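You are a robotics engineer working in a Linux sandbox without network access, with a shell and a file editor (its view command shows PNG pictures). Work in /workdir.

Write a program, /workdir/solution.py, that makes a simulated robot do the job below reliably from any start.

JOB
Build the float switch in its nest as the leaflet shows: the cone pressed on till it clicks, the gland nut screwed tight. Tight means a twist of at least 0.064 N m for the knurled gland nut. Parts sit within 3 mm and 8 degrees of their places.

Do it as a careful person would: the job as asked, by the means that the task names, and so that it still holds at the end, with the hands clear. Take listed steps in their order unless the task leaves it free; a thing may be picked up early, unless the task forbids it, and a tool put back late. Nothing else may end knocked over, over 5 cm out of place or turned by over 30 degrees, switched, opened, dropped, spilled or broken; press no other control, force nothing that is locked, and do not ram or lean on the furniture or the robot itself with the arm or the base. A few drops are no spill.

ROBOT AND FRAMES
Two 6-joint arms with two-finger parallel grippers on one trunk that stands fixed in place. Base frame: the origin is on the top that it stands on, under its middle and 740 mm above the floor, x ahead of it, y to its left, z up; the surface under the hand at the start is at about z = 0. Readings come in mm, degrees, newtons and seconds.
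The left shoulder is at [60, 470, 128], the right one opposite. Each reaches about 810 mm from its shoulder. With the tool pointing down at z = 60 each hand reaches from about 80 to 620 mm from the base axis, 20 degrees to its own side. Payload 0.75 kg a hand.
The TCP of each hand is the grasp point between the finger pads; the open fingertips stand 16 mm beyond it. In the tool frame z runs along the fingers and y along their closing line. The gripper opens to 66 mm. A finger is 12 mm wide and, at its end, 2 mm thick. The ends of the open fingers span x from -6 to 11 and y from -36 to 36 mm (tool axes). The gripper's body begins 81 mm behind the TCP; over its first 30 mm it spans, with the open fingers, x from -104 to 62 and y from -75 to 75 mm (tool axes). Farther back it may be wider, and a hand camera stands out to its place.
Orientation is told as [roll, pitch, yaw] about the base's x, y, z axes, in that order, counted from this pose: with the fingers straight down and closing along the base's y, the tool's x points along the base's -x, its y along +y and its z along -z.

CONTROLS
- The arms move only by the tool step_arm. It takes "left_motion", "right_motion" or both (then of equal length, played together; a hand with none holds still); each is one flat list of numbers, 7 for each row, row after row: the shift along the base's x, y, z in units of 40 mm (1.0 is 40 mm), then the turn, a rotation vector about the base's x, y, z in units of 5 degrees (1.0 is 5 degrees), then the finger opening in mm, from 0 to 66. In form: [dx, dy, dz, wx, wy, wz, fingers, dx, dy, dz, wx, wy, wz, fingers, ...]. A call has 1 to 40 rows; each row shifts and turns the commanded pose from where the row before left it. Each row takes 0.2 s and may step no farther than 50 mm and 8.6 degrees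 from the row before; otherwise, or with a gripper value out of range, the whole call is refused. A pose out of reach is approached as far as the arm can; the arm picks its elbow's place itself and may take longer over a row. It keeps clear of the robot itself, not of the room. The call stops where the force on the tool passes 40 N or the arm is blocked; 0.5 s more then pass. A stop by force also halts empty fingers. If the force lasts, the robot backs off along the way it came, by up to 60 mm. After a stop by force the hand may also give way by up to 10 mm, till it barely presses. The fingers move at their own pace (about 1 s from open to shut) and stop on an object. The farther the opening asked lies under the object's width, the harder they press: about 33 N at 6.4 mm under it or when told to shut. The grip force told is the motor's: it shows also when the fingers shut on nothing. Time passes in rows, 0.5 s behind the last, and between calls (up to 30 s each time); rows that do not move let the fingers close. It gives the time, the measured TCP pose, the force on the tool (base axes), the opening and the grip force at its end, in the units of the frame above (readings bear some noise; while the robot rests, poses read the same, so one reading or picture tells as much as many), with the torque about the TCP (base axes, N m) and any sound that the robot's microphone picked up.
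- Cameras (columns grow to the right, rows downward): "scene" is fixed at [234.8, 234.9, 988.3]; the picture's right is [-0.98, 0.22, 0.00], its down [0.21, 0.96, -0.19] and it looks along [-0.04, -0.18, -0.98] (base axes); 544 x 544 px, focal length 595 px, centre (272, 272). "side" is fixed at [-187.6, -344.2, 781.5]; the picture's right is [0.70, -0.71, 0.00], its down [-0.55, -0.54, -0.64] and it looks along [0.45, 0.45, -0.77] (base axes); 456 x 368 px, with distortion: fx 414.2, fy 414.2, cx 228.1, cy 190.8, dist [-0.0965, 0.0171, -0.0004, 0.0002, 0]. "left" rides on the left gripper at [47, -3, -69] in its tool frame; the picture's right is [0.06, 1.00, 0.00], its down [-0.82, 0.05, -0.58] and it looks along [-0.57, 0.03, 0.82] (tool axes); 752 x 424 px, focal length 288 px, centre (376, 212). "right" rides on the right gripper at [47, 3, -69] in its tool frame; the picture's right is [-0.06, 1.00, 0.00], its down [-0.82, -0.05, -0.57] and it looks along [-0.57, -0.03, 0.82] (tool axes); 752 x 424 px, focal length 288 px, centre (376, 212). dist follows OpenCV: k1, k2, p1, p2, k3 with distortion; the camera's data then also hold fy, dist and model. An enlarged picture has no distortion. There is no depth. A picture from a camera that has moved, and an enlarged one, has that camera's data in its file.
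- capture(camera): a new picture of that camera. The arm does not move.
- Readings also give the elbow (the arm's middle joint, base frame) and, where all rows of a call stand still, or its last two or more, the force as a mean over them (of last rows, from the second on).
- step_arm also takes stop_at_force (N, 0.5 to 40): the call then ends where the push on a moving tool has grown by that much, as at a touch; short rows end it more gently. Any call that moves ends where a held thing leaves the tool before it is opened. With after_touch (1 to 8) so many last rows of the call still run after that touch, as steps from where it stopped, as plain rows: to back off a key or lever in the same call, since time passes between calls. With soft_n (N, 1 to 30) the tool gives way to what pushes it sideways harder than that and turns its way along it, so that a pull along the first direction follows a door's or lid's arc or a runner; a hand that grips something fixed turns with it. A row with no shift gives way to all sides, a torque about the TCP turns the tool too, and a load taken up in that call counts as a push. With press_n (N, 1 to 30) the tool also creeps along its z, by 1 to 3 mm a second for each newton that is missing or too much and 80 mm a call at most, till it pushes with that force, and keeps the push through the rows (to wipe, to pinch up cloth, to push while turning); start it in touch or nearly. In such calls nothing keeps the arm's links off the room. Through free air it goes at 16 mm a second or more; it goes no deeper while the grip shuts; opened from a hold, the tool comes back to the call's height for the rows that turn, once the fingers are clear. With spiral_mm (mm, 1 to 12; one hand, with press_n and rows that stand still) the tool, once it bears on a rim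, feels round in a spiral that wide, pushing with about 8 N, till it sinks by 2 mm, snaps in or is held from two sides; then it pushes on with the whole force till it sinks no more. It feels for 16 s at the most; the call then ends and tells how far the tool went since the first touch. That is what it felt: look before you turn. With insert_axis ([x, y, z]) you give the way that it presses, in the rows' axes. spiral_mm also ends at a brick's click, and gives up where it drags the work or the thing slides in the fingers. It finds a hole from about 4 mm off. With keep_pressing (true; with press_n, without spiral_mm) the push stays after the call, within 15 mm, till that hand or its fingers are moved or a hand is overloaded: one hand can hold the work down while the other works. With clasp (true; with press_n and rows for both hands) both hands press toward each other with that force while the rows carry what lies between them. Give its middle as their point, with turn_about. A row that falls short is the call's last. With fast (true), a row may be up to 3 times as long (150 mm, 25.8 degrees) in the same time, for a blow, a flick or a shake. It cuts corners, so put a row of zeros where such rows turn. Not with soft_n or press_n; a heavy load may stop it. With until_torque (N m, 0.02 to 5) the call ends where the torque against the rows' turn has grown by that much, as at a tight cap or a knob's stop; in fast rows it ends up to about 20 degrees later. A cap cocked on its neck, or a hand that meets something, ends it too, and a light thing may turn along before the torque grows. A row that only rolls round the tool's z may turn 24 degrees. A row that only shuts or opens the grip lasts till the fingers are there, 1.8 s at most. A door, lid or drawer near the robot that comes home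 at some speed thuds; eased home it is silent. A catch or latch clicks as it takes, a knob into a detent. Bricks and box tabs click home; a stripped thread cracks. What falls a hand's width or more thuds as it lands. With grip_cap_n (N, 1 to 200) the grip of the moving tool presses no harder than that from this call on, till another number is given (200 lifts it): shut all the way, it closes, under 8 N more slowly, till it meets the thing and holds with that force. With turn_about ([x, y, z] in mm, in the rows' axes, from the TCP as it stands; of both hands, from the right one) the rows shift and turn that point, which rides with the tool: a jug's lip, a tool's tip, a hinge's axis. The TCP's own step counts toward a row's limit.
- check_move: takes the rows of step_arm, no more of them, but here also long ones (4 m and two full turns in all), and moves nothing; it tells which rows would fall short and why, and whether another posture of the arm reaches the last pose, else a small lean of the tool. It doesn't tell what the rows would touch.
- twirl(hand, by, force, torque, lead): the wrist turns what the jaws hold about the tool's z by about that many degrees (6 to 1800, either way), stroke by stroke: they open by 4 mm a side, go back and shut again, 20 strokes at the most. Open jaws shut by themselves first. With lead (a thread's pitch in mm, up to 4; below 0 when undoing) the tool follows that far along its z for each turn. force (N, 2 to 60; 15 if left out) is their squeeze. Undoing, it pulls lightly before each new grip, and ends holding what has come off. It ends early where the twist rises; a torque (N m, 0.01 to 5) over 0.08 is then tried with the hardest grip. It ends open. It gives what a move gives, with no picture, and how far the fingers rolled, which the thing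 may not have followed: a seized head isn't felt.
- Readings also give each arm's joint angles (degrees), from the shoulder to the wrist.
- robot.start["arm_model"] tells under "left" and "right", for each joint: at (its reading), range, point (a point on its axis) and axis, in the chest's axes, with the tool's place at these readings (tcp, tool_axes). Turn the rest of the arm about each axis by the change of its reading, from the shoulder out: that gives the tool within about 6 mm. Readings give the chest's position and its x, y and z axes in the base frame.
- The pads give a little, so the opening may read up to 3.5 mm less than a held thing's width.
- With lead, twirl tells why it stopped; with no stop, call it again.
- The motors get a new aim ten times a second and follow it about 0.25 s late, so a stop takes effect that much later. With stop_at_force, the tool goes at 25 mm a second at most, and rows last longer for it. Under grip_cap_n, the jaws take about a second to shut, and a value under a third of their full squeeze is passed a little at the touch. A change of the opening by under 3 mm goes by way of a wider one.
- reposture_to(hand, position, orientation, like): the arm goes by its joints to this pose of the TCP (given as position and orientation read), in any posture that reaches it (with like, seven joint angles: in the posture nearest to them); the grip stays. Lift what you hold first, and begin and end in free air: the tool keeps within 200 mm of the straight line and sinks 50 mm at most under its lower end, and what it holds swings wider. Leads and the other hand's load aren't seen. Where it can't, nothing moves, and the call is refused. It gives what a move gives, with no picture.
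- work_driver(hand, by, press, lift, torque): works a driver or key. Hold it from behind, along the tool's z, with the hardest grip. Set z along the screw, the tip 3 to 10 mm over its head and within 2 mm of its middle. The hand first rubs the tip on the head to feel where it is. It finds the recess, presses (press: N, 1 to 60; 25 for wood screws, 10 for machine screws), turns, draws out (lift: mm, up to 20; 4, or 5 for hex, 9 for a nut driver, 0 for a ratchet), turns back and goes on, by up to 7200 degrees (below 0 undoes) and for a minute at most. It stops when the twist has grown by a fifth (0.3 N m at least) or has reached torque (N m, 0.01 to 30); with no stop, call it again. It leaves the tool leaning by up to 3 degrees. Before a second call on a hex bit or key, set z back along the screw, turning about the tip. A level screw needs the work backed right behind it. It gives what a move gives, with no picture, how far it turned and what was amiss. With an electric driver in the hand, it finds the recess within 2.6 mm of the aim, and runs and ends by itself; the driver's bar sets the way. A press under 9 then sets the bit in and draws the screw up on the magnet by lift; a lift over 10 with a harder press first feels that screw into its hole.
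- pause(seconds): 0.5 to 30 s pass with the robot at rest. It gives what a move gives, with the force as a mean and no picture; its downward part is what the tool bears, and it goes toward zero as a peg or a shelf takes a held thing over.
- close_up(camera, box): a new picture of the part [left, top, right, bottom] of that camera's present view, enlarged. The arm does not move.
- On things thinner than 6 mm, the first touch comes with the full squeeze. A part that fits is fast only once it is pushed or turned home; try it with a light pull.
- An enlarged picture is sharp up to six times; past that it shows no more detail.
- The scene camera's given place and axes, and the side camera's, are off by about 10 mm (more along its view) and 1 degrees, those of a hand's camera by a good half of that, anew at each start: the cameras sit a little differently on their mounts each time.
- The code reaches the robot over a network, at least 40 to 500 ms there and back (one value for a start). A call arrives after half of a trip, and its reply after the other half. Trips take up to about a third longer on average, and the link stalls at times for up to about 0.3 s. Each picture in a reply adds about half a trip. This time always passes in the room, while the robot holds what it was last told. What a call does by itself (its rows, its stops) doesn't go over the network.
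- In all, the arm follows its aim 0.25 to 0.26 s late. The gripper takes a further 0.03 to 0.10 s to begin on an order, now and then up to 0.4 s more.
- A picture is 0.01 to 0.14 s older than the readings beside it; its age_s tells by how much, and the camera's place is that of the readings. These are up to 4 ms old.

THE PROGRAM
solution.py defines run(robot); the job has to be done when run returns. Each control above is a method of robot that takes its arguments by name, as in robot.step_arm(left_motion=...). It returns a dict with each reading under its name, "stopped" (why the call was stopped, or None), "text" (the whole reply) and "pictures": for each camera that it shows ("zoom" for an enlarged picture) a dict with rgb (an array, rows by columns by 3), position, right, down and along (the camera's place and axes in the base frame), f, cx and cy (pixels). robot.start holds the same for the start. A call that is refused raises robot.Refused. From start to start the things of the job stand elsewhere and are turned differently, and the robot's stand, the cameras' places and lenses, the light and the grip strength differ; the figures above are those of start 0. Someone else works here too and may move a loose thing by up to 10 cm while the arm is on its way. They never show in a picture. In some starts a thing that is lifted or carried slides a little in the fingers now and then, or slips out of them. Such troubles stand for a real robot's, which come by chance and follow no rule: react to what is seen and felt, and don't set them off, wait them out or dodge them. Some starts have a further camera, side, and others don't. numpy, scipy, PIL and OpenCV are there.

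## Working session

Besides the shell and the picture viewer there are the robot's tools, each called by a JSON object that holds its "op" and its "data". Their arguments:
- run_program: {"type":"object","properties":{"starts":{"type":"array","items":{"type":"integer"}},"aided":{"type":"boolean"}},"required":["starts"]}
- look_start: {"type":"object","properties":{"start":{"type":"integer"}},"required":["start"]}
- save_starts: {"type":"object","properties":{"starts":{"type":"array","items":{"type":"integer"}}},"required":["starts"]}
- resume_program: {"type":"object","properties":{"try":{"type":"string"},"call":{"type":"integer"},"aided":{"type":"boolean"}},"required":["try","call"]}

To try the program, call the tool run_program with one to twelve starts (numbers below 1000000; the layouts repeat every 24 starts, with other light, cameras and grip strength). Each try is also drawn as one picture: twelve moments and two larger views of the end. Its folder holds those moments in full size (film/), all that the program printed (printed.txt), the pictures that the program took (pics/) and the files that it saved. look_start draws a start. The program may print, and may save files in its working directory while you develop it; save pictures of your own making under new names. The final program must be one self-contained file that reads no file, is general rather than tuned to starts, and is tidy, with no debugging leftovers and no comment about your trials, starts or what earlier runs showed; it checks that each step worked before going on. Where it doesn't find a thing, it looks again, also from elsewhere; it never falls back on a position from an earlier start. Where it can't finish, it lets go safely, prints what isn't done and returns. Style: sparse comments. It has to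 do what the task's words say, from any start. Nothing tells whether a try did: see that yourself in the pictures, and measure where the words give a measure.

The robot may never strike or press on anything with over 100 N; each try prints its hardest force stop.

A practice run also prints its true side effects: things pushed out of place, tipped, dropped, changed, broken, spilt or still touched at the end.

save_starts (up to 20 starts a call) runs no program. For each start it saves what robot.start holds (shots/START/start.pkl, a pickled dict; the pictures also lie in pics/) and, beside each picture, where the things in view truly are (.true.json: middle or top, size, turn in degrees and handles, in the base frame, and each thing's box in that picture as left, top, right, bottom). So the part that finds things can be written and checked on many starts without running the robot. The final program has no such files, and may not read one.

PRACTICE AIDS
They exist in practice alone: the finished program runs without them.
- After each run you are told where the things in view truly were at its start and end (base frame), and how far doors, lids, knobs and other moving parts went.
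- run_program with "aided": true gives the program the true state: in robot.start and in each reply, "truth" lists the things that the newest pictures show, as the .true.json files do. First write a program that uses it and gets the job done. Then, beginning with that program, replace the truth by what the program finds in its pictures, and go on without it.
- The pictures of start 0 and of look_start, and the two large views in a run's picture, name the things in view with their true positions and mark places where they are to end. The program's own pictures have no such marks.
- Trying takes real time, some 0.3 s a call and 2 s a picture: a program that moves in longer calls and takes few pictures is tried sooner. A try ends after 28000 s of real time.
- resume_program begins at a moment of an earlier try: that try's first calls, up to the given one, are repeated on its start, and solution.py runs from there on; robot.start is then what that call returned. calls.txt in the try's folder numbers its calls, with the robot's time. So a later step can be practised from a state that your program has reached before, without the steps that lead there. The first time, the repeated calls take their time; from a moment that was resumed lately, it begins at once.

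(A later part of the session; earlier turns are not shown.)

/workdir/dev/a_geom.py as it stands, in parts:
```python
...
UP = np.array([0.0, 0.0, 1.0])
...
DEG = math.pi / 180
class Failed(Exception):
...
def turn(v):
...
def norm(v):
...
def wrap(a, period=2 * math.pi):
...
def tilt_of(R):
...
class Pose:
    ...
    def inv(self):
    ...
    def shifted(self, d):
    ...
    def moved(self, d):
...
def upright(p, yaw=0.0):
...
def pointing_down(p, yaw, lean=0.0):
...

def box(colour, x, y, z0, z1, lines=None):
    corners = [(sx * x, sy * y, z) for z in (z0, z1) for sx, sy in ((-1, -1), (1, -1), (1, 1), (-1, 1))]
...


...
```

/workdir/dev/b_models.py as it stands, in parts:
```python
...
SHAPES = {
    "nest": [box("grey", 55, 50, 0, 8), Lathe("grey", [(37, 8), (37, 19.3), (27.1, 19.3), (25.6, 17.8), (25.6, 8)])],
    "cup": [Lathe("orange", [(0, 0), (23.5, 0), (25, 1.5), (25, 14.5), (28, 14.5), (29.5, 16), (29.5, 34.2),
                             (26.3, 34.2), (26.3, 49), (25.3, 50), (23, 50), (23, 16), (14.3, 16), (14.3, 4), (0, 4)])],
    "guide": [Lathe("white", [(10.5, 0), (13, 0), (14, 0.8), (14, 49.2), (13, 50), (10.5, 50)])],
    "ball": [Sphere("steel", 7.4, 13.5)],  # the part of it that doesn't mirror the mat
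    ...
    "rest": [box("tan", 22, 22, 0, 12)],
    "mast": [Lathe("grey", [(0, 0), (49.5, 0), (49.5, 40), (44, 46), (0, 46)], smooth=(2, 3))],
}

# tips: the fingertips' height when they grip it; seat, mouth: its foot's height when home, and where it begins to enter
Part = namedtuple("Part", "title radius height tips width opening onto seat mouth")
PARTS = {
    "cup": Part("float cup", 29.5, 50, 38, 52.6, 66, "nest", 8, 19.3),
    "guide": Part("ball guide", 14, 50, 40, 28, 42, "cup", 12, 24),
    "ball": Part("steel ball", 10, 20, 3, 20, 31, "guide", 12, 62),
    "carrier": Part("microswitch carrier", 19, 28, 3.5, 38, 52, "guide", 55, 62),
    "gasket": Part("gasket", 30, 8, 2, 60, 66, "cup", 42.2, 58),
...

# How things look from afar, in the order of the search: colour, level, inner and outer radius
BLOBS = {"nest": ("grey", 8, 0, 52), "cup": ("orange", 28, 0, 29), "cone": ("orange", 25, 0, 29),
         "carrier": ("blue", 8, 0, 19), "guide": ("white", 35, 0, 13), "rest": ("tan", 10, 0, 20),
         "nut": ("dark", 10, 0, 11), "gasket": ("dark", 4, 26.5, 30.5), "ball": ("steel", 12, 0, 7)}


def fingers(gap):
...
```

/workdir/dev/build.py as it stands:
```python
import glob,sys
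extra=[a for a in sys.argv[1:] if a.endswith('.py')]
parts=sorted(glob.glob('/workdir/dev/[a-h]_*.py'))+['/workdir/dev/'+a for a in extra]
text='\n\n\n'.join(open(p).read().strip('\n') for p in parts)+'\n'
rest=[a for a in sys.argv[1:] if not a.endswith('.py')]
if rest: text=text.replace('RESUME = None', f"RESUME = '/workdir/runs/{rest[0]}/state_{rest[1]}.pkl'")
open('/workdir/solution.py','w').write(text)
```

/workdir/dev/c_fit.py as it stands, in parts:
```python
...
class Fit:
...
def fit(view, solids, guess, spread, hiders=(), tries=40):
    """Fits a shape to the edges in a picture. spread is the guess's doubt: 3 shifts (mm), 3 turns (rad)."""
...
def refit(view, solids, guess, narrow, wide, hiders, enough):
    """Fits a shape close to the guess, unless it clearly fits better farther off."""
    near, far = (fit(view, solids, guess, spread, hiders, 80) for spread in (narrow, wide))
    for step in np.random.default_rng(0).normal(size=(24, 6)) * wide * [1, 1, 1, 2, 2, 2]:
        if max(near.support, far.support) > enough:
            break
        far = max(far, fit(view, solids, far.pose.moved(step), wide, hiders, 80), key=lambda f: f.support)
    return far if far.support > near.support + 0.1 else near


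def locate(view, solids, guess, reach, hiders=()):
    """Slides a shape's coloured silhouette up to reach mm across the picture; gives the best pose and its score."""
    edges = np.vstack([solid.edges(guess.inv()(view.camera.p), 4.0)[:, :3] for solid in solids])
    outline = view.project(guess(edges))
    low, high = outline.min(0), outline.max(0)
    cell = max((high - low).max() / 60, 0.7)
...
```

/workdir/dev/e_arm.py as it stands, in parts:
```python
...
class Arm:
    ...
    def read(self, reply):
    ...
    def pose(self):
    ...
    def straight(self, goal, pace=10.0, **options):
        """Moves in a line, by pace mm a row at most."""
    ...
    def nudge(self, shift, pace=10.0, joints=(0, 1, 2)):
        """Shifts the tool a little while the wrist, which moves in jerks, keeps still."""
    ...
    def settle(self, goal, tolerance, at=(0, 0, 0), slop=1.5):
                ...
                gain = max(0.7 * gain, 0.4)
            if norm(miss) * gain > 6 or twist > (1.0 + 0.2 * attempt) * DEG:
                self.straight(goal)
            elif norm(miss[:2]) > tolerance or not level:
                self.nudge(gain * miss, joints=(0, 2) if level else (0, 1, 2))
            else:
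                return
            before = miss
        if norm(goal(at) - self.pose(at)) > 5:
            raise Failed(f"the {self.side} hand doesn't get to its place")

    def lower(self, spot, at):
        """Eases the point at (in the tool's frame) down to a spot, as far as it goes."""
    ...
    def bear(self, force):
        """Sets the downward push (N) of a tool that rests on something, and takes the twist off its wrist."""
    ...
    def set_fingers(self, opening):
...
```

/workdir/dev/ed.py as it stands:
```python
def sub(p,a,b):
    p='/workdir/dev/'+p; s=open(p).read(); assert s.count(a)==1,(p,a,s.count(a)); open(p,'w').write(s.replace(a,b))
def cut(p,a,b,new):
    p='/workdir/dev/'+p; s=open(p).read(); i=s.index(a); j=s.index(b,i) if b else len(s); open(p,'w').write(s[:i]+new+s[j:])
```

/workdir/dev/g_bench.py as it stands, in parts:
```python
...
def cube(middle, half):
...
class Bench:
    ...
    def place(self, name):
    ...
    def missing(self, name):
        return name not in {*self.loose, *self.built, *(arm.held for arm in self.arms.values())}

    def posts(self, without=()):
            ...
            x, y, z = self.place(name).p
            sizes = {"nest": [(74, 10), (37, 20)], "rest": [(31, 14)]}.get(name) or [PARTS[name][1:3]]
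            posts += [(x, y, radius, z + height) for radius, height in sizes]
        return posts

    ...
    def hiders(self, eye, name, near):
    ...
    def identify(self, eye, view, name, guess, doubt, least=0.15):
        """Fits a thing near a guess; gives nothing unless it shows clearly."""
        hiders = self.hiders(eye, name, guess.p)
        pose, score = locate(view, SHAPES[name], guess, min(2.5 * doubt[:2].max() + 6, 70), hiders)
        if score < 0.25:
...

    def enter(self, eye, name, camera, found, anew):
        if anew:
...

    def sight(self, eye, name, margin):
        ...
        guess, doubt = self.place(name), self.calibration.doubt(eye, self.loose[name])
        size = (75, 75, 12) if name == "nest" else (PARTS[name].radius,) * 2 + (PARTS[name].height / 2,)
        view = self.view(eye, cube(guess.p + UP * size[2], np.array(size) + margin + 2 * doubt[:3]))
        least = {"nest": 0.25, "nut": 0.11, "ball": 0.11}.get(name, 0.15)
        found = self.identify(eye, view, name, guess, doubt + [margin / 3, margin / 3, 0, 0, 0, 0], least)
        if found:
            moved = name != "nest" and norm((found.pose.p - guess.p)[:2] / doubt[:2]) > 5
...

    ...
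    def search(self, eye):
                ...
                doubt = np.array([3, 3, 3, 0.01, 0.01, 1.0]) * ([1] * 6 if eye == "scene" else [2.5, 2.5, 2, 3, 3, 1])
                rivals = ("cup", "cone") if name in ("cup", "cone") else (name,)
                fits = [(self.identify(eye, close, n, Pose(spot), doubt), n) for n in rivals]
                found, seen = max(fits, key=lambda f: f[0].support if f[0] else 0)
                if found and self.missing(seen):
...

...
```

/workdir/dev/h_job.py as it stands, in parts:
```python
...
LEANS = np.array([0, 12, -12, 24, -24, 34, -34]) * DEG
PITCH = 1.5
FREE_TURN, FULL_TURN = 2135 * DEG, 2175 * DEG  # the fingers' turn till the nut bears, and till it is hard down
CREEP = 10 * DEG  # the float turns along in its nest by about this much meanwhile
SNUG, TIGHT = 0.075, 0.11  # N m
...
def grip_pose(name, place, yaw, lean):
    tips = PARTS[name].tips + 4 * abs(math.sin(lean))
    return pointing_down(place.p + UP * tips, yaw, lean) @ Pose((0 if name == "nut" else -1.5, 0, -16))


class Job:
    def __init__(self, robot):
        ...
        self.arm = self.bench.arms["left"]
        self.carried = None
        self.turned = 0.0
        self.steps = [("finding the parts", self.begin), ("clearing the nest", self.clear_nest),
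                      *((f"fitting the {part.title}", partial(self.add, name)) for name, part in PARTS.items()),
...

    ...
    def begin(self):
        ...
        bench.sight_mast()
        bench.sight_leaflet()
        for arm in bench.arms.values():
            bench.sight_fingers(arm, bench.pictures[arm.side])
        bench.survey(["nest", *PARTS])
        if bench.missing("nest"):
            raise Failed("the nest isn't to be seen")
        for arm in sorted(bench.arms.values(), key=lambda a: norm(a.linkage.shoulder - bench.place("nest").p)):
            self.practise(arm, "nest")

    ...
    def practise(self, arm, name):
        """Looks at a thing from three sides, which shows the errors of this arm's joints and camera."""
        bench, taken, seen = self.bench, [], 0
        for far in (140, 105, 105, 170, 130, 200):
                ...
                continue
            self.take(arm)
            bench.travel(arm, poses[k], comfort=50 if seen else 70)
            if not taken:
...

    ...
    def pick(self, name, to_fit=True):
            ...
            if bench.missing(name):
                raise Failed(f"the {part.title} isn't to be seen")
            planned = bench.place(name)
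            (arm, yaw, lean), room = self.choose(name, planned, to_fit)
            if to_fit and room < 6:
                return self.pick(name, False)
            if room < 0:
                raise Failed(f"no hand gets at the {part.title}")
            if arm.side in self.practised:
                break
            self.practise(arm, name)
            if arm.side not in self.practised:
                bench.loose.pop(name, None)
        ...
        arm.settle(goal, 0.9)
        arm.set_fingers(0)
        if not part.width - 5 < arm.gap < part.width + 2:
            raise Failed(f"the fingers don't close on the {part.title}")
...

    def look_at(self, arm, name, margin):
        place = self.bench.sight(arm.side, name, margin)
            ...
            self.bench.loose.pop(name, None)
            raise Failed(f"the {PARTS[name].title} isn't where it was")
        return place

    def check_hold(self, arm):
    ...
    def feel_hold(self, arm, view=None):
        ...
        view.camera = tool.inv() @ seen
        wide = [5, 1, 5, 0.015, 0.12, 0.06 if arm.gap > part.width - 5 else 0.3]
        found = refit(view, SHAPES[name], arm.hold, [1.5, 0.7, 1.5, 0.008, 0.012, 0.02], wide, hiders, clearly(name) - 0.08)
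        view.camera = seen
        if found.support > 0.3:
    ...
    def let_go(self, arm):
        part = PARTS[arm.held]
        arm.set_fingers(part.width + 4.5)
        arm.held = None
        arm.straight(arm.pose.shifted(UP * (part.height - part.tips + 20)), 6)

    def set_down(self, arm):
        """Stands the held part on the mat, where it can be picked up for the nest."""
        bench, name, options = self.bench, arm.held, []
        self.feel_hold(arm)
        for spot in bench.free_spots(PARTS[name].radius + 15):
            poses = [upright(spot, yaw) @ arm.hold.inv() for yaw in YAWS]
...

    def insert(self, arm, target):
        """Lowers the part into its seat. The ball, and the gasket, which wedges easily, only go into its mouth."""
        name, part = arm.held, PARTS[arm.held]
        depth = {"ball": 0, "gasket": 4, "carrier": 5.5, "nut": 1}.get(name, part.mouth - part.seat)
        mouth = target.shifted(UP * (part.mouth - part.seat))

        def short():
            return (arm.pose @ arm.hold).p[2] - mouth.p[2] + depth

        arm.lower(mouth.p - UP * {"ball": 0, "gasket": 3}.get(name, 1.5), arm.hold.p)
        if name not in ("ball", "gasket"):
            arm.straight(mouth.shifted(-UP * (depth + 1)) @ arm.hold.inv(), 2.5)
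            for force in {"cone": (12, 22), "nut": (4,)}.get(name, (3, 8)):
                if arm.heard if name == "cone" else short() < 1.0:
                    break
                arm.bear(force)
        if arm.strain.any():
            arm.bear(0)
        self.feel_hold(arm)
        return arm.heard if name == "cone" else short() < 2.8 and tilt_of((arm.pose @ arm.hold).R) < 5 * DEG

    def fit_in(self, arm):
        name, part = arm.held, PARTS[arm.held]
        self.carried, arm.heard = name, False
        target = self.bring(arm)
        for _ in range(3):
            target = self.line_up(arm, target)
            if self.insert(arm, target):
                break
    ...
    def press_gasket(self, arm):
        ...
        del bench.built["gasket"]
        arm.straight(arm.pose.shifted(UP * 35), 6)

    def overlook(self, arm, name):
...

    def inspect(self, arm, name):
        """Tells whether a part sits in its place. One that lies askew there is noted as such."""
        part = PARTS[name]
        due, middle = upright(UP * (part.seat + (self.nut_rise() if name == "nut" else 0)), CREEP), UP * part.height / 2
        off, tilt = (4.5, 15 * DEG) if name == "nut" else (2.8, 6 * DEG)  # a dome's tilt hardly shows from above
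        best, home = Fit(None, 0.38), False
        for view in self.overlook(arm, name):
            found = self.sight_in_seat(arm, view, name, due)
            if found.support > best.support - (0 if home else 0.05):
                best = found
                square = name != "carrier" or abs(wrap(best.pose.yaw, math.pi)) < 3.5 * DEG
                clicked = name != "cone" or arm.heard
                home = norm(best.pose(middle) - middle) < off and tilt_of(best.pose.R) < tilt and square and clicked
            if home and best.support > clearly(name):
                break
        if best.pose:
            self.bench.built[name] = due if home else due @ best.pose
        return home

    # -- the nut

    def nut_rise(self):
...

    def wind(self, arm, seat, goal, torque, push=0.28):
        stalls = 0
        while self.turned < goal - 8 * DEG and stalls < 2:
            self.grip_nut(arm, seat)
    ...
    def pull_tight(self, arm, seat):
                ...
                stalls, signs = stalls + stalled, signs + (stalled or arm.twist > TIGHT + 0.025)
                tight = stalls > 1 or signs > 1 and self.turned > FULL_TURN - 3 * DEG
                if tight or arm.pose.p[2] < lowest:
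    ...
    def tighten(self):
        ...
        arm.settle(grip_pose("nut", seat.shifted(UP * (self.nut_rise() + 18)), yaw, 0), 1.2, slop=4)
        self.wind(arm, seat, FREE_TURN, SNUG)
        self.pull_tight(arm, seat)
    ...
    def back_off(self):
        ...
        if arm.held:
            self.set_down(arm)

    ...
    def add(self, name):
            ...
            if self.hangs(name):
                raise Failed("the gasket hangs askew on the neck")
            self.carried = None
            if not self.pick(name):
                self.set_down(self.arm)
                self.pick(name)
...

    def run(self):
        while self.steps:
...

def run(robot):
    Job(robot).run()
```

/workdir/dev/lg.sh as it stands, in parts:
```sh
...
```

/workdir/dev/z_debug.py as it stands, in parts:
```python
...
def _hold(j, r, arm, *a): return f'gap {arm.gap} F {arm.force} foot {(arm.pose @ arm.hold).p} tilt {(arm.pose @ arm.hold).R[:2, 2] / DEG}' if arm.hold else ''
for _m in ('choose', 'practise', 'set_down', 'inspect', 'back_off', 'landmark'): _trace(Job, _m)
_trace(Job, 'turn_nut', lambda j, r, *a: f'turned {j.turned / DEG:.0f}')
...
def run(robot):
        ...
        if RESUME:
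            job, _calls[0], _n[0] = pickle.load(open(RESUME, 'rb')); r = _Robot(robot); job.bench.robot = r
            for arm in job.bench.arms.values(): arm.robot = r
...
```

```bash
cd /workdir && cp -r dev dev_before_042 && cat > /tmp/e1.py <<'EOF'
exec(open('/workdir/dev/ed.py').read())

# 1 carrier / guide grips
sub('b_models.py', '"guide": Part("ball guide", 14, 50, 40,', '"guide": Part("ball guide", 14, 50, 42,')
sub('b_models.py', '"carrier": Part("microswitch carrier", 19, 28, 3.5,', '"carrier": Part("microswitch carrier", 19, 28, 4,')
sub('h_job.py', '''    tips = PARTS[name].tips + 4 * abs(math.sin(lean))
    return pointing_down(place.p + UP * tips, yaw, lean)''', '''    tips = max(PARTS[name].tips, RIM + 2.5 - place.p[2] if name == "carrier" and place.p[2] > 50 else 0)
    tips += 4 * abs(math.sin(lean))
    return pointing_down(place.p + UP * tips, yaw, lean)''')
sub('h_job.py', 'PITCH = 1.5\n', 'RIM = 58  # the height of the cup\'s rim, inside which the fingers can\'t open\nPITCH = 1.5\n')
cut('h_job.py', '    def insert(self, arm, target):', '    def fit_in(self, arm):', '''    def insert(self, arm, target):
        """Lowers the part into its seat. The ball, the gasket and the carrier go the last of the way by their weight."""
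        name, part = arm.held, PARTS[arm.held]
        tips = arm.hold.inv()((2.5, 0, 16))[2]
        depth = {"ball": 0, "gasket": 4, "carrier": min(max(part.mouth + tips - RIM - 2, 3.5), 5.5), "nut": 1}
        depth = depth.get(name, part.mouth - part.seat)
        mouth = target.shifted(UP * (part.mouth - part.seat))

        def short():
            return (arm.pose @ arm.hold).p[2] - mouth.p[2] + depth

        arm.lower(mouth.p - UP * {"ball": 0, "gasket": 3}.get(name, 1.5), arm.hold.p)
        if name == "carrier":
            arm.lower(mouth.p - UP * depth, arm.hold.p)
            if short() > 2:
                arm.bear(3)
        elif name not in ("ball", "gasket"):
            arm.straight(mouth.shifted(-UP * (depth + 1)) @ arm.hold.inv(), 2.5)
            for force in {"cone": (12, 22), "nut": (4,)}.get(name, (3, 8)):
                if arm.heard and force > 12 if name == "cone" else short() < 1.0:
                    break
                arm.bear(force)
        if arm.strain.any():
            arm.bear(0)
        self.feel_hold(arm)
        return arm.heard if name == "cone" else short() < 2.8 and tilt_of((arm.pose @ arm.hold).R) < 5 * DEG

''')
sub('h_job.py', '''        arm.set_fingers(part.width + 4.5)
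        arm.held = None
''', '''        arm.set_fingers(part.width + 4.5)
        if arm.gap < arm.opening - 1:  # they press on something from inside, and would take it along
            arm.set_fingers(min(arm.gap - 0.8, arm.opening - 3.1))
        arm.held = None
''')

# 2 nut hold
sub('h_job.py', '''        wide = [5, 1, 5, 0.015, 0.12, 0.06 if arm.gap > part.width - 5 else 0.3]
        found = refit(view, SHAPES[name], arm.hold, [1.5, 0.7, 1.5, 0.008, 0.012, 0.02], wide, hiders, clearly(name) - 0.08)
''', '''        wide = [5, 1, 5, 0.015, 0.04 if name == "nut" else 0.12, 0.06 if arm.gap > part.width - 5 else 0.3]
        found = refit(view, SHAPES[name], arm.hold, [1.5, 0.7, 1.5, 0.008, 0.012, 0.02], wide, hiders,
                      0 if name == "nut" else clearly(name) - 0.08)
''')
cut('c_fit.py', '    near, far = (fit(view, solids, guess, spread, hiders, 80)', 'def locate(', '''    near, far = (fit(view, solids, guess, spread, hiders, 80) for spread in (narrow, wide))

    def merit(found):
        return found.support * min(found.count / (0.9 * near.count + 1), 1)

    for step in np.random.default_rng(0).normal(size=(24, 6)) * wide * [1, 1, 1, 2, 2, 2]:
        if max(near.support, merit(far)) >= enough:
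            break
        far = max(far, fit(view, solids, far.pose.moved(step), wide, hiders, 80), key=merit)
    return far if merit(far) > near.support + 0.1 else near


''')

# 3 cone, 6 carrier yaw
cut('h_job.py', '    def inspect(self, arm, name):', '    # -- the nut', '''    def inspect(self, arm, name):
        """Tells whether a part sits in its place. One that lies askew there is noted as such."""
        part = PARTS[name]
        due, middle = upright(UP * (part.seat + (self.nut_rise() if name == "nut" else 0)), CREEP), UP * part.height / 2
        off, tilt = {"cone": (4.5, 8), "nut": (4.5, 15)}.get(name, (2.8, 6))  # these two hardly show them from above
        best, home = Fit(None, 0.38), False
        for view in self.overlook(arm, name):
            found = self.sight_in_seat(arm, view, name, due)
            if found.support > best.support - (0 if home else 0.05):
                best = found
                home = norm(best.pose(middle) - middle) < off and tilt_of(best.pose.R) < tilt * DEG
                home &= name != "cone" or self.clicked
            if home and best.support > clearly(name):
                break
        if home:
            self.bench.built[name] = due @ upright((0, 0, 0), wrap(best.pose.yaw, math.pi))
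        elif best.pose and not (name == "cone" and self.clicked):
            self.bench.built[name] = due @ best.pose
        return home

''')
sub('h_job.py', '''        self.carried = None
        self.turned = 0.0
''', '''        self.carried, self.clicked, self.turned = None, False, 0.0
''')
sub('h_job.py', '''        self.feel_hold(arm)
        return arm.heard if name == "cone" else short()''', '''        self.clicked |= name == "cone" and arm.heard
        self.feel_hold(arm)
        return self.clicked if name == "cone" else short()''')
sub('h_job.py', '''                raise Failed("the gasket hangs askew on the neck")
''', '''                raise Failed("the gasket hangs askew on the neck")
            if name == "cone" and self.clicked:
                raise Failed("the cone has clicked, but doesn't show in its place")
''')
sub('h_job.py', 'FREE_TURN, FULL_TURN = 2135 * DEG, 2175 * DEG', 'FREE_TURN, FULL_TURN = 2135 * DEG, 2164 * DEG')
sub('h_job.py', 'CREEP = 10 * DEG  # the float turns along in its nest by about this much meanwhile', 'CREEP = 14 * DEG  # the float may turn along in its nest by this much meanwhile')
sub('h_job.py', 'self.turned > FULL_TURN - 3 * DEG', 'self.turned > FULL_TURN + 8 * DEG')
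sub('h_job.py', '''    def wind(self, arm, seat, goal, torque, push=0.28):
        stalls = 0
        while self.turned < goal - 8 * DEG and stalls < 2:''', '''    def wind(self, arm, seat, goal, margin, torque, push=0.28):
        stalls = 0
        while self.turned < goal - margin and stalls < 2:''')
cut('h_job.py', '        self.wind(arm, seat, FREE_TURN, SNUG)', '        arm.straight(arm.pose.shifted(UP * 35), 6)\n        if self.nut_rise()', '''        self.wind(arm, seat, FREE_TURN, 8 * DEG, SNUG)
        self.pull_tight(arm, seat)
        # The whole float is turned on in its nest till the carrier in it lies square.
        square = FULL_TURN + bench.built["carrier"].yaw
        square += math.pi * math.ceil((self.turned - square - 7 * DEG) / math.pi)
        self.wind(arm, seat, square, 4 * DEG, 2 * TIGHT, 0)
''')

# 5 safety
sub('e_arm.py', '''            if norm(miss) * gain > 6 or twist > (1.0 + 0.2 * attempt) * DEG:
                self.straight(goal)
            elif norm(miss[:2]) > tolerance or not level:
                self.nudge(gain * miss, joints=(0, 2) if level else (0, 1, 2))
            else:
                return
            before = miss
''', '''            if norm(miss) * gain > 6 or twist > (1.0 + 0.2 * attempt) * DEG:
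                free = self.straight(goal)
            elif norm(miss[:2]) > tolerance or not level:
                free = self.nudge(gain * miss, joints=(0, 2) if level else (0, 1, 2))
            else:
                return
            if not free:
                raise Failed(f"the {self.side} hand has met something")
            before = miss
''')
cut('h_job.py', '    def run(self):', 'def run(robot):', '''    def put_away(self):
        """Lowers what the hand still holds till something bears it, and lets go."""
        arm = self.arm
        if arm.held:
            arm.straight(arm.pose.shifted(-UP * (arm.pose @ arm.hold).p[2]), 4, stop_at_force=12)
            self.let_go(arm)

    def run(self):
        while self.steps:
            try:
                self.attempt(self.steps[0][1])
            except (Failed, self.bench.robot.Refused) as mishap:
                print(f"Giving up: {mishap}. Not done: {', '.join(title for title, _ in self.steps)}.")
                break
            self.steps.pop(0)
        for withdraw in [self.back_off, self.put_away] * bool(self.steps) + [partial(self.bench.park, self.arm)]:
            try:
                withdraw()
            except (Failed, self.bench.robot.Refused) as mishap:
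                print(f"While withdrawing: {mishap}.")


''')
EOF
python3 /tmp/e1.py && grep -h "stopped\|>>" runs/041_start{48,49,50,55,66,68}/log.txt | cut -c1-170 | sed 's/>> [0-9]*//' | sort | uniq -c | sort -rn | head -20; bash dev/lg.sh 041_start52 | head -40
```

```text
      6     ['stopped in row 3 (left hand): the torque grew by the amount asked; the commanded pose is now the measured one']
      6     ['heard: snap']
      4     ['stopped in row 3 (right hand): the torque grew by the amount asked; the commanded pose is now the measured one']
survey((nest, cup, guide, ball, carrier, gasket, cone, nut)) -> None {'nest': [100.0, 18.0, 0.0], 'cone': [225.0, -93.0, 0.0], 'cup': [142.0, -331.0, 0.0], 'carrier': [56.0, -243.0, 0.0], 'guide': [-3
practise(left, nest) -> None  #22(+7) t44
practise(right, nest) -> None  #31(+9) t77
choose(ball, [89.34 20.75  8.  ], False) -> ((right, 6.11, 0.42), 32.79)  #31(+0) t77
pick(ball, False) -> False gap 18.2 offsets [ 2.17 -1.02 -1.11 -6.    0.45 -0.4 ] #43(+12) t102
choose(ball, [125. 125.   0.]) -> ((left, 1.40, 0.21), 31.76)  #43(+0) t102
set_down(right) -> None  #49(+6) t114
== (cup) #49 t114
choose(cup, [ 143.51 -331.      0.  ], True) -> ((right, 0.35, 0.00), 28.50)  #49(+0) t114
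insert(right, [100.44  18.12   7.93]) -> True gap 51.1 F [1.2 2.2 9.2] foot [100.7   18.18   8.96] tilt [-0.06  0.27] #78(+4) t161
== (guide) #82 t168
choose(guide, [-41.31 185.85   0.  ], True) -> ((left, 5.93, 0.00), 34.43)  #82(+0) t168
pick(guide) FAILED the ball guide isn't where it was #85 t180
!! Mishap: the ball guide isn't where it was. Trying again.
back_off() -> None  #87(+2) t185
== (guide) #87 t185
survey((guide)) -> None {'nest': [100.0, 18.0, 0.0], 'cone': [227.0, -91.0, 0.0], 'carrier': [61.0, -244.0, 0.0], 'rest': [151.0, -221.0, 0.0], 'nut': [135.0, 277.0, 0.0], 'gasket': [256.0, 30.0, 0.0]
pick(guide) FAILED the ball guide isn't to be seen #176 t279
!! Mishap: the ball guide isn't to be seen. Trying again.
back_off() -> None  #177(+1) t283
== (guide) #177 t283
survey((guide)) -> None {'nest': [100.0, 18.0, 0.0], 'cone': [227.0, -91.0, 0.0], 'carrier': [61.0, -244.0, 0.0], 'rest': [151.0, -221.0, 0.0], 'nut': [135.0, 277.0, 0.0], 'gasket': [256.0, 30.0, 0.0]
choose(guide, [ 557.74 -414.26    0.  ], True) -> ((right, 2.79, 0.00), 34.43)  #216(+0) t329
pick(guide) FAILED the ball guide isn't where it was #219 t340
!! Mishap: the ball guide isn't where it was. Trying again.
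back_off() -> None  #221(+2) t345
== (guide) #221 t345
survey((guide)) -> None {'nest': [100.0, 18.0, 0.0], 'cone': [227.0, -91.0, 0.0], 'carrier': [61.0, -244.0, 0.0], 'rest': [151.0, -221.0, 0.0], 'nut': [135.0, 277.0, 0.0], 'gasket': [256.0, 30.0, 0.0]
pick(guide) FAILED the ball guide isn't to be seen #310 t438
!! Mishap: the ball guide isn't to be seen. Trying again.
back_off() -> None  #311(+1) t442
== (guide) #311 t442
survey((guide)) -> None {'nest': [100.0, 18.0, 0.0], 'cone': [227.0, -91.0, 0.0], 'carrier': [61.0, -244.0, 0.0], 'rest': [151.0, -221.0, 0.0], 'nut': [135.0, 277.0, 0.0], 'gasket': [256.0, 30.0, 0.0]
pick(guide) FAILED the ball guide isn't to be seen #400 t535
!! Mishap: the ball guide isn't to be seen. Trying again.
back_off() -> None  #401(+1) t539
== (guide) #401 t539
survey((guide)) -> None {'nest': [100.0, 18.0, 0.0], 'cone': [227.0, -91.0, 0.0], 'carrier': [61.0, -244.0, 0.0], 'rest': [151.0, -221.0, 0.0], 'nut': [135.0, 277.0, 0.0], 'gasket': [256.0, 30.0, 0.0]
pick(guide) FAILED the ball guide isn't to be seen #490 t631
!! Giving up: the ball guide isn't to be seen. Not done: fitting the ball guide, fitting the steel ball, fitting the microswitch carrier, fitting the gasket, fitting the cone, fitting the gland nut, t
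```

```bash
cd /workdir && cat > /tmp/e2.py <<'EOF'
exec(open('/workdir/dev/ed.py').read())
sub('a_geom.py', 'def box(colour, x, y, z0, z1, lines=None):', '''class Placed:
    """A solid in another pose."""

    def __init__(self, solid, pose):
        self.colour, self.solid, self.pose = solid.colour, solid, pose

    def edges(self, eye, step):
        edges = self.solid.edges(self.pose.inv()(eye), step)
        return np.hstack([self.pose(edges[:, :3]), edges[:, 3:6] @ self.pose.R.T, edges[:, 6:] @ self.pose.R.T])

    def depth(self, eye, rays):
        return self.solid.depth(self.pose.inv()(eye), rays @ self.pose.R)


def box(colour, x, y, z0, z1, lines=None):''')
sub('b_models.py', '''smooth=(2, 3))],
}
''', '''smooth=(2, 3))],
}
ON_ITS_SIDE = Pose((25, 0, 14), turn((0, -math.pi / 2, 0)))
SHAPES["fallen guide"] = [Placed(SHAPES["guide"][0], ON_ITS_SIDE)]
''')
sub('b_models.py', '''# How things look from afar''', '''SIZES = {"nest": (74, 20), "rest": (31, 14), "fallen guide": (29, 28), **{n: part[1:3] for n, part in PARTS.items()}}

# How things look from afar''')
sub('b_models.py', '''"ball": ("steel", 12, 0, 7)}
''', '''"ball": ("steel", 12, 0, 7)}
LOOKALIKES = {"cup": ["cone"], "cone": ["cup"], "guide": ["fallen guide"]}
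''')
sub('g_bench.py', '''        return name not in {*self.loose, *self.built, *(arm.held for arm in self.arms.values())}
''', '''        known = {*self.loose, *self.built, *(arm.held for arm in self.arms.values())}
        return not known & {name, "fallen " + name}
''')
sub('g_bench.py', '''            sizes = {"nest": [(74, 10), (37, 20)], "rest": [(31, 14)]}.get(name) or [PARTS[name][1:3]]
''', '''            sizes = [(74, 10), (37, 20)] if name == "nest" else [SIZES[name]]
''')
cut('g_bench.py', '        hiders = self.hiders(eye, name, guess.p)\n', '    def enter(', '''        hiders, reach = self.hiders(eye, name, guess.p), min(2.5 * doubt[:2].max() + 6, 70)
        spread = np.r_[2 + doubt[2] / 2, 2 + doubt[2] / 2, doubt[2:] + [0.3, 0.003, 0.003, 0]]
        yaws, fits = [0], []
        if name in ("nest", "carrier", "rest", "fallen guide"):
            spread[5] = max(spread[5], 0.03) if doubt[5] < 0.2 else 0.15
            yaws = [0] if doubt[5] < 0.2 else np.arange(0, math.pi, math.pi / 8)
        for yaw in yaws:
            pose, score = locate(view, SHAPES[name], guess.moved(np.r_[np.zeros(5), yaw]), reach, hiders)
            if score > 0.25:
                found = fit(view, SHAPES[name], pose, spread, hiders, 80)
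                fits += [found] * (found.support * score > least and found.count >= 20)
        return max(fits, key=lambda f: f.support, default=None)

''')
sub('g_bench.py', '''        size = (75, 75, 12) if name == "nest" else (PARTS[name].radius,) * 2 + (PARTS[name].height / 2,)
        view = self.view(eye, cube(guess.p + UP * size[2], np.array(size) + margin + 2 * doubt[:3]))
''', '''        radius, height = SIZES[name]
        view = self.view(eye, cube(guess.p + UP * height / 2, margin + 2 * doubt[:3] + [radius, radius, height / 2]))
''')
sub('g_bench.py', '''        found = self.identify(eye, view, name, guess, doubt + [margin / 3, margin / 3, 0, 0, 0, 0], least)
''', '''        turned = margin * DEG if name == "fallen guide" else 0
        found = self.identify(eye, view, name, guess, doubt + [margin / 3, margin / 3, 0, 0, 0, turned], least)
''')
sub('g_bench.py', '''                rivals = ("cup", "cone") if name in ("cup", "cone") else (name,)
                fits = [(self.identify(eye, close, n, Pose(spot), doubt), n) for n in rivals]
''', '''                fits = [(self.identify(eye, close, n, Pose(spot), doubt + [6 * ("fallen" in n), 0, 0, 0, 0, 0]), n)
                        for n in (name, *LOOKALIKES.get(name, ()))]
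''')
sub('h_job.py', '''                raise Failed(f"the {part.title} isn't to be seen")
            planned = bench.place(name)
''', '''                raise Failed(f"the {part.title} isn't to be seen")
            if "fallen " + name in bench.loose:
                self.stand_up()
            planned = bench.place(name)
''')
cut('h_job.py', '''            if arm.side in self.practised:
                break
''', '''        self.take(arm)
        self.tried''', '''            if arm.side in self.practised:
                break
            self.practise(arm, name)
''')
sub('h_job.py', '''        """Looks at a thing from three sides, which shows the errors of this arm's joints and camera."""
''', '''        """Looks at a thing from three sides, which shows the errors of this arm's joints and camera."""
''')
sub('h_job.py', '''                bench.sight_leaflet()
                return

''', '''                bench.sight_leaflet()
                return
        if name != "nest":
            bench.loose.pop(name, None)
            raise Failed(f"the {arm.side} hand's camera doesn't make out the {name}")

''')
sub('h_job.py', '''            raise Failed(f"the {PARTS[name].title} isn't where it was")
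        return place
''', '''            raise Failed(f"the {name} isn't where it was")
        return place

    def stand_up(self):
        """Grips the fallen guide at a slant, so that a quarter turn of the hand stands it on its end."""
        bench, name, part = self.bench, "fallen guide", PARTS["guide"]

        def rate(option):
            arm, end, slant = option
            stance = arm.linkage.stance(bench.place(name) @ end @ slant)
            room = bench.room(arm, part.opening, (None, None), [name], alone=True)
            return min(room.clearance(stance + np.outer((0, 20, 45), (0, 0, 1, 0, 0))).min(), 30) - 3 * abs(stance[3])

        arm, end, slant = option = max(((a, upright((0, 0, 0), yaw), s) for a in bench.arms.values()
                                        for yaw in (0, math.pi) for s in SLANTS), key=rate)
        if rate(option) < -5:
            raise Failed("no hand gets at the fallen guide")
        if arm.side not in self.practised:
            self.practise(arm, name)
        self.take(arm)
        arm.opening = part.opening
        place = bench.place(name)
        bench.travel(arm, (place @ end @ slant).shifted(UP * 45))
        for margin, rise, tolerance in ((15, 30, 2.0), (4, 0, 1.0)):
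            seen = self.look_at(arm, name, margin)
            place = upright(seen.p, place.yaw + wrap(seen.yaw - place.yaw, math.pi))
            arm.settle((place @ end @ slant).shifted(UP * rise), tolerance, slop=2)
        self.grasp(arm, "guide", place @ end @ ON_ITS_SIDE, 45)
        del bench.loose[name]
        self.set_down(arm)
''')
cut('h_job.py', '''        arm.set_fingers(0)
        if not part.width - 5''', '    def look_at(', '''        self.grasp(arm, name, place if name in bench.built else upright(place.p, place.yaw), 25)
        return to_fit

    def grasp(self, arm, name, place, rise):
        part = PARTS[name]
        arm.set_fingers(0)
        if not part.width - 5 < arm.gap < part.width + 2:
            raise Failed(f"the fingers don't close on the {part.title}")
        hold = arm.pose.inv() @ place
        arm.held, arm.hold = name, hold.shifted([0, -hold(UP * part.tips)[1], 0])
        for known in (self.bench.loose, self.bench.built):
            known.pop(name, None)
            known.pop("fallen " + name, None)
        arm.straight(arm.pose.shifted(UP * rise), 8)
        self.check_hold(arm)

''')
sub('h_job.py', '''        del bench.loose[name]
        self.set_down(arm)''', '''        self.set_down(arm)''')
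sub('h_job.py', '''RIM = 58 ''', '''SLANTS = [pointing_down((-7, 0, 9), yaw, lean * DEG) @ Pose((-2.5, 0, -16)) for yaw, lean in ((0, -45), (math.pi, 35))]
RIM = 58 ''')
EOF
python3 /tmp/e2.py && python3 dev/build.py z_debug.py 041_start52 82 && python3 -m pyflakes solution.py 2>&1 | head; sed -n '/def pick(self/,/def check_hold/p' dev/h_job.py
```

```text
python3.13: No module named pyflakes
    def pick(self, name, to_fit=True):
        """Picks a part up. Tells whether the grip will also do at the nest."""
        bench, part = self.bench, PARTS[name]
        while True:
            if bench.missing(name):
                bench.survey([name])
            if bench.missing(name):
                raise Failed(f"the {part.title} isn't to be seen")
            if "fallen " + name in bench.loose:
                self.stand_up()
            planned = bench.place(name)
            (arm, yaw, lean), room = self.choose(name, planned, to_fit)
            if to_fit and room < 6:
                return self.pick(name, False)
            if room < 0:
                raise Failed(f"no hand gets at the {part.title}")
            if arm.side in self.practised:
                break
            self.practise(arm, name)
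        self.take(arm)
        self.tried.append((arm, yaw))
        arm.opening = part.opening
        over = part.height - part.tips
        bench.travel(arm, grip_pose(name, planned, yaw, lean).shifted(UP * max(over + 28, 62 - part.tips)))
        place = self.look_at(arm, name, 20)
        if norm((place.p - planned.p)[:2]) > 20:
            raise Failed(f"the {part.title} has been moved")
        arm.settle(grip_pose(name, place, yaw, lean).shifted(UP * (over + 7)), 2.0, slop=3)
        place = self.look_at(arm, name, 4)
        goal = grip_pose(name, place, yaw, lean)
        arm.settle(goal.shifted(UP * (over + 4)), 1.2, slop=6)
        arm.straight(goal.shifted(UP), 6)
        arm.settle(goal, 0.9)
        self.grasp(arm, name, place if name in bench.built else upright(place.p, place.yaw), 25)
        return to_fit

    def grasp(self, arm, name, place, rise):
        part = PARTS[name]
        arm.set_fingers(0)
        if not part.width - 5 < arm.gap < part.width + 2:
            raise Failed(f"the fingers don't close on the {part.title}")
        hold = arm.pose.inv() @ place
        arm.held, arm.hold = name, hold.shifted([0, -hold(UP * part.tips)[1], 0])
        for known in (self.bench.loose, self.bench.built):
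            known.pop(name, None)
            known.pop("fallen " + name, None)
        arm.straight(arm.pose.shifted(UP * rise), 8)
        self.check_hold(arm)

    def look_at(self, arm, name, margin):
        place = self.bench.sight(arm.side, name, margin)
        if not place:
            self.bench.loose.pop(name, None)
            raise Failed(f"the {name} isn't where it was")
        return place

    def stand_up(self):
        """Grips the fallen guide at a slant, so that a quarter turn of the hand stands it on its end."""
        bench, name, part = self.bench, "fallen guide", PARTS["guide"]

        def rate(option):
            arm, end, slant = option
            stance = arm.linkage.stance(bench.place(name) @ end @ slant)
            room = bench.room(arm, part.opening, (None, None), [name], alone=True)
            return min(room.clearance(stance + np.outer((0, 20, 45), (0, 0, 1, 0, 0))).min(), 30) - 3 * abs(stance[3])

        arm, end, slant = option = max(((a, upright((0, 0, 0), yaw), s) for a in bench.arms.values()
                                        for yaw in (0, math.pi) for s in SLANTS), key=rate)
        if rate(option) < -5:
            raise Failed("no hand gets at the fallen guide")
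        if arm.side not in self.practised:
            self.practise(arm, name)
        self.take(arm)
        arm.opening = part.opening
        place = bench.place(name)
        bench.travel(arm, (place @ end @ slant).shifted(UP * 45))
        for margin, rise, tolerance in ((15, 30, 2.0), (4, 0, 1.0)):
            seen = self.look_at(arm, name, margin)
            place = upright(seen.p, place.yaw + wrap(seen.yaw - place.yaw, math.pi))
            arm.settle((place @ end @ slant).shifted(UP * rise), tolerance, slop=2)
        self.grasp(arm, "guide", place @ end @ ON_ITS_SIDE, 45)
        self.set_down(arm)

    def check_hold(self, arm):
```

```bash
cd /workdir && python3 - <<'EOF'
exec(open('/workdir/dev/ed.py').read())
sub('z_debug.py', "r = _Robot(robot); job.bench.robot = r", "r = _Robot(robot); job.bench.robot = r; job.__dict__.setdefault('clicked', False)")
sub('z_debug.py', "for _m in ('choose', 'practise',", "for _m in ('stand_up', 'grasp', 'choose', 'practise',")
EOF
python3 dev/build.py z_debug.py 041_start52 82 && python3 -c "import ast;ast.parse(open('/workdir/solution.py').read())"
```

```text
(no output)
```

{"op": "resume_program", "data": {"try": "041_start52", "call": 82}}

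```text
start 52: the program ran to its end; ended at 765 s after 327 calls; force stops 0; side effects: none; picture: runs/043_start52/film.png
truly, at the start (base frame, mm): float cup middle [147.0, -329.0, 25.0], turned -4.0 degrees; ball guide middle [-40.0, 188.0, 25.0], turned 178.0 degrees; steel ball middle [89.0, 22.0, 18.0], turned 57.0 degrees; microswitch carrier middle [60.0, -242.0, 13.0], turned 101.0 degrees; float gasket middle [256.0, 31.0, 4.0], turned -117.0 degrees; float cone middle [226.0, -90.0, 30.0], turned 5.0 degrees; knurled gland nut middle [137.0, 278.0, 11.0], turned -170.0 degrees; ball rest middle [150.0, -220.0, 6.0], turned 90.0 degrees
truly, at the end (base frame, mm): float cup middle [99.0, 19.0, 33.0], turned 11.0 degrees; ball guide middle [99.0, 20.0, 36.0], turned -125.0 degrees; steel ball middle [99.0, 20.0, 21.0], turned -61.0 degrees; microswitch carrier middle [99.0, 19.0, 66.0], turned 88.0 degrees; float gasket middle [100.0, 19.0, 46.0], turned -113.0 degrees; float cone middle [99.0, 19.0, 80.0], turned 9.0 degrees; knurled gland nut middle [99.0, 19.0, 111.0], turned 153.0 degrees; ball rest middle [150.0, -220.0, 6.0], turned 90.0 degrees
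Mishap: the guide isn't where it was. Trying again.
```

```bash
cd /workdir && bash dev/lg.sh 043_start52 | head -60; grep -n "fallen" runs/043_start52/log.txt | cut -c1-150
```

```text
== (guide) #82 t0
choose(guide, [-41.31 185.85   0.  ], True) -> ((left, 5.93, 0.00), 35.26)  #82(+0) t0
pick(guide) FAILED the guide isn't where it was #85 t180
!! Mishap: the guide isn't where it was. Trying again.
back_off() -> None  #87(+2) t185
== (guide) #87 t185
survey((guide)) -> None {'nest': [100.0, 18.0, 0.0], 'cone': [227.0, -91.0, 0.0], 'carrier': [61.0, -244.0, 0.0], 'rest': [151.0, -221.0, 0.0], 'nut': [135.0, 277.0, 0.0], 'gasket': [256.0, 30.0, 0.0]
grasp(left, guide, [ 35.26 182.04  14.41], 45) -> None  #97(+2) t204
choose(guide, [200.  75.   0.]) -> ((left, 2.97, 0.00), 35.59)  #98(+0) t204
set_down(left) -> None  #105(+8) t220
stand_up() -> None  #105(+15) t220
choose(guide, [199.3   76.82   0.  ], True) -> ((left, 2.97, 0.00), 35.61)  #105(+0) t220
grasp(left, guide, [199.23  75.36   1.07], 25) -> None  #115(+2) t239
insert(left, [100.94  18.1   12.51]) -> True gap 26.5 F [-0.9  1.1  0.3] foot [100.81  17.9   12.17] tilt [0.16 0.01] #127(+5) t261
== (ball) #131 t268
choose(ball, [125.21 124.43   0.  ], True) -> ((left, 1.40, 0.21), 31.95)  #131(+0) t268
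grasp(left, ball, [128.34 124.93   0.31], 25) -> None  #144(+2) t288
insert(left, [101.76  18.35  12.04]) -> True gap 18.2 F [-0.8  9.5  0.7] foot [101.51  18.76  61.71] tilt [ 0.04 -0.29] #153(+1) t302
== (carrier) #157 t308
choose(carrier, [  61.28 -243.85    0.  ], True) -> ((right, 0.70, 0.00), 40.43)  #157(+0) t308
grasp(right, carrier, [  62.04 -243.94    1.31], 25) -> None  #167(+2) t329
insert(right, [102.75  17.33  55.51]) -> True gap 36.6 F [ 0.1 -8.5 -0.1] foot [101.98  17.37  57.28] tilt [0.1  0.55] #185(+7) t353
== (gasket) #189 t359
choose(gasket, [257.6   29.36   0.  ], True) -> ((left, 0.52, 0.00), 29.05)  #189(+0) t359
grasp(left, gasket, [258.31  28.03   0.56], 25) -> None  #202(+2) t385
insert(left, [102.08  18.08  42.04]) -> True gap 58.7 F [ 1.3 -6.1  9.6] foot [101.75  18.11  54.82] tilt [-0.27 -1.39] #213(+3) t401
== (cone) #217 t408
choose(cone, [228.57 -92.25   0.  ], True) -> ((right, 0.35, 0.00), 54.97)  #217(+0) t408
grasp(right, cone, [228.76 -92.76   0.31], 25) -> None  #230(+2) t434
   >> 251 ['heard: snap']
insert(right, [102.87  17.85  49.68]) -> True gap 13.7 F [-0.1  4.3  3.7] foot [103.52  17.89  51.36] tilt [ 0.05 -0.11] #254(+8) t467
== (nut) #258 t473
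choose(nut, [139.73 276.25   0.  ], True) -> ((left, 4.54, 0.00), 54.23)  #258(+0) t473
grasp(left, nut, [140.83 274.74  -0.06], 25) -> None  #270(+2) t497
insert(left, [102.22  17.71 100.17]) -> True gap 23.4 F [ 0.4 -7.8 13.2] foot [102.53  17.3  108.62] tilt [-0.04  0.1 ] #287(+6) t520
== () #291 t526
roll(3.84, 0.37) -> True z 129.3 F [ 0.1 -3.2 13.8] Mz 0.07 q6 64.0 #301(+1) t550
roll(-3.83) -> True z 131.0 F [-1.6  9.8 -4.8] Mz 0.0 q6 -155.4 #304(+1) t557
roll(3.84, 0.37) -> True z 131.6 F [-1.   3.8 11.7] Mz 0.03 q6 64.0 #308(+1) t565
roll(-3.82) -> True z 132.7 F [ 0.5  2.3 -0.4] Mz -0.04 q6 -155.3 #311(+1) t571
roll(3.84, 0.37) -> True z 126.1 F [-1.3  1.8 10.2] Mz 0.02 q6 63.9 #315(+1) t581
roll(-3.82) -> True z 128.2 F [-0.4  8.5 -2.5] Mz -0.03 q6 -155.3 #318(+1) t588
roll(3.84, 0.37) -> True z 127.3 F [-0.6  7.5  8.5] Mz 0.04 q6 64.4 #322(+1) t598
roll(-3.84) -> True z 127.9 F [ 0.  -0.6  0.1] Mz -0.05 q6 -155.6 #325(+1) t604
roll(3.84, 0.37) -> True z 125.7 F [-1.3  4.3  9.7] Mz 0.01 q6 64.3 #329(+1) t614
roll(-3.83) -> True z 125.1 F [ 0.1  5.1 -2.5] Mz -0.03 q6 -155.6 #332(+1) t621
roll(3.84, 0.37) -> True z 126.9 F [-2.7  2.2 10.8] Mz 0.05 q6 64.1 #341(+1) t635
roll(-3.83) -> True z 127.3 F [ 0.3  4.3 -1.2] Mz -0.04 q6 -155.2 #344(+1) t642
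roll(3.84, 0.37) -> True z 124.3 F [-1.9  7.3  8.4] Mz 0.03 q6 64.4 #350(+1) t654
roll(-3.83) -> True z 124.7 F [-1.   7.9 -4.3] Mz -0.08 q6 -155.0 #353(+1) t660
roll(3.84, 0.37) -> True z 124.9 F [-1.4  6.3  9.2] Mz 0.03 q6 64.2 #359(+1) t672
roll(-3.83) -> True z 124.1 F [ 0.2  5.9 -2.2] Mz -0.06 q6 -155.4 #362(+1) t679
roll(3.84, 0.37) -> True z 123.2 F [-1.6  7.1  8.5] Mz 0.07 q6 64.1 #372(+1) t696
roll(-3.82) -> True z 124.3 F [-1.   9.7 -4.5] Mz -0.03 q6 -155.5 #375(+1) t703
roll(2.85, 0.37) -> True z 121.5 F [-0.9  0.1 11.3] Mz 0.03 q6 7.7 #381(+1) t714
roll(-2.84) -> True z 123.9 F [-0.9 10.9 -3. ] Mz -0.08 q6 -154.9 #384(+1) t720
roll(0.11, 0.06) -> True z 123.0 F [ 1.2 -3.2 14.3] Mz 0.08 q6 -151.7 #389(+1) t728
roll(0.11, 0.06) -> True z 122.7 F [ 2.7 -4.5 15.7] Mz 0.08 q6 -146.4 #391(+1) t731
roll(0.11, 0.06) -> True z 122.6 F [ 3.8 -4.8 17.4] Mz 0.09 q6 -141.1 #393(+1) t734
roll(0.11, 0.06) -> True z 122.6 F [  3.5 -10.   19. ] Mz 0.12 q6 -135.7 #395(+1) t737
14:   [33] fallen guide sup 0.79 n 174 loc 0.84 at [ 57.18 179.7    1.55] tilt [-0.05 -0.  ] yaw -5
15:survey((guide)) -> None {'nest': [100.0, 18.0, 0.0], 'cone': [227.0, -91.0, 0.0], 'carrier': [61.0, -244.0, 0.0], 'rest': [151.0, -221.0, 0.0], 'nu
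17:   [34] fallen guide sup 0.81 n 157 loc 0.92 at [ 60.1  180.07   0.63] tilt [-0.15  0.02] yaw -5
19:   [35] fallen guide sup 0.84 n 220 loc 0.93 at [ 60.16 179.66   0.53] tilt [-0.37  0.05] yaw -5
```

View /workdir/runs/043_start52/film.png

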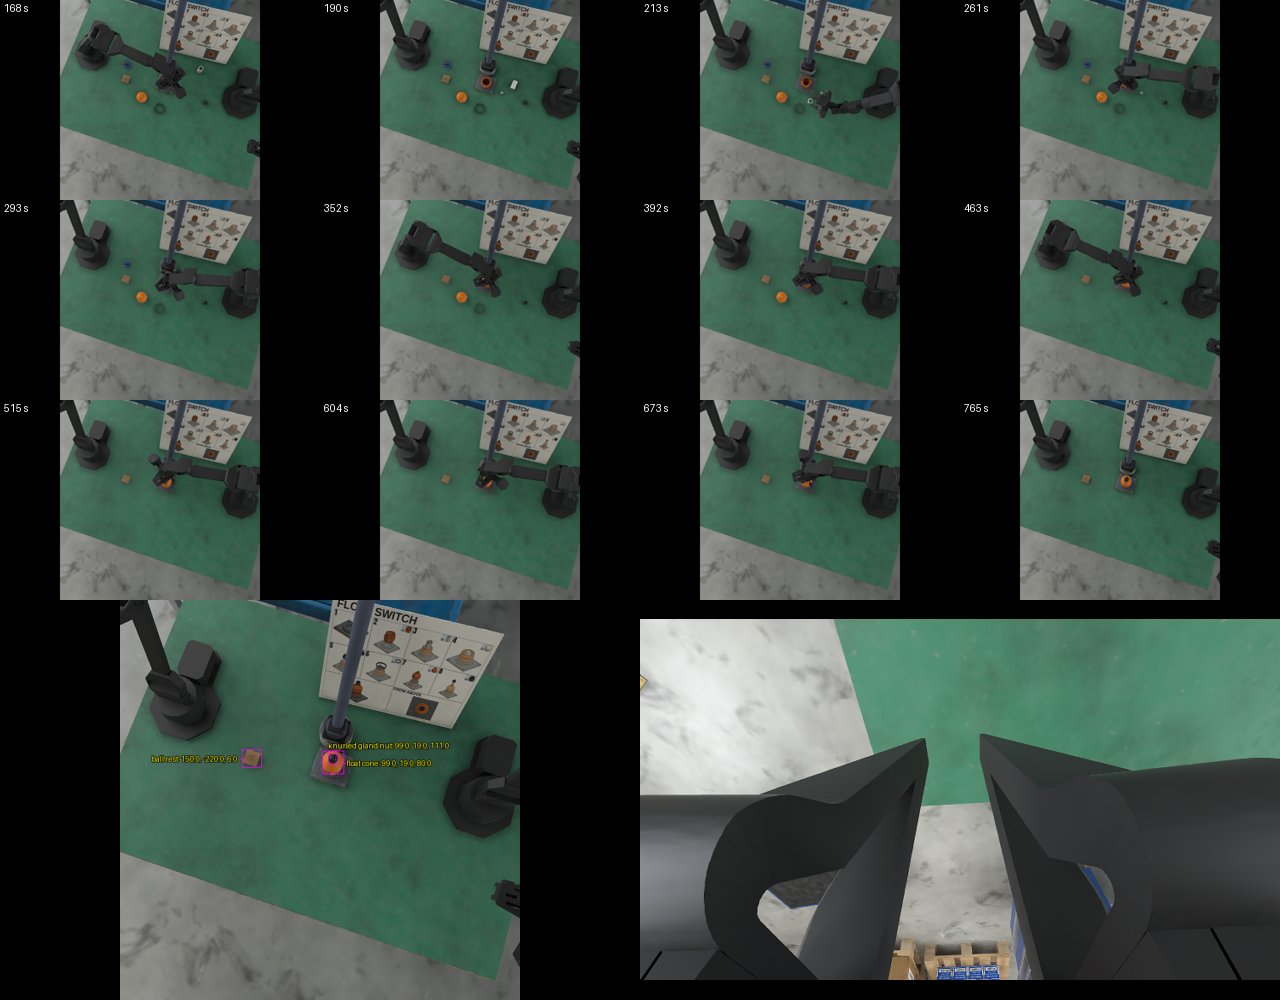

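```bash
cd /workdir && sed -i 's/\^bear\\|/^bear\\|^roll\\|^grasp\\|/' dev/lg.sh && python3 dev/build.py z_debug.py
```

```text
(no output)
```

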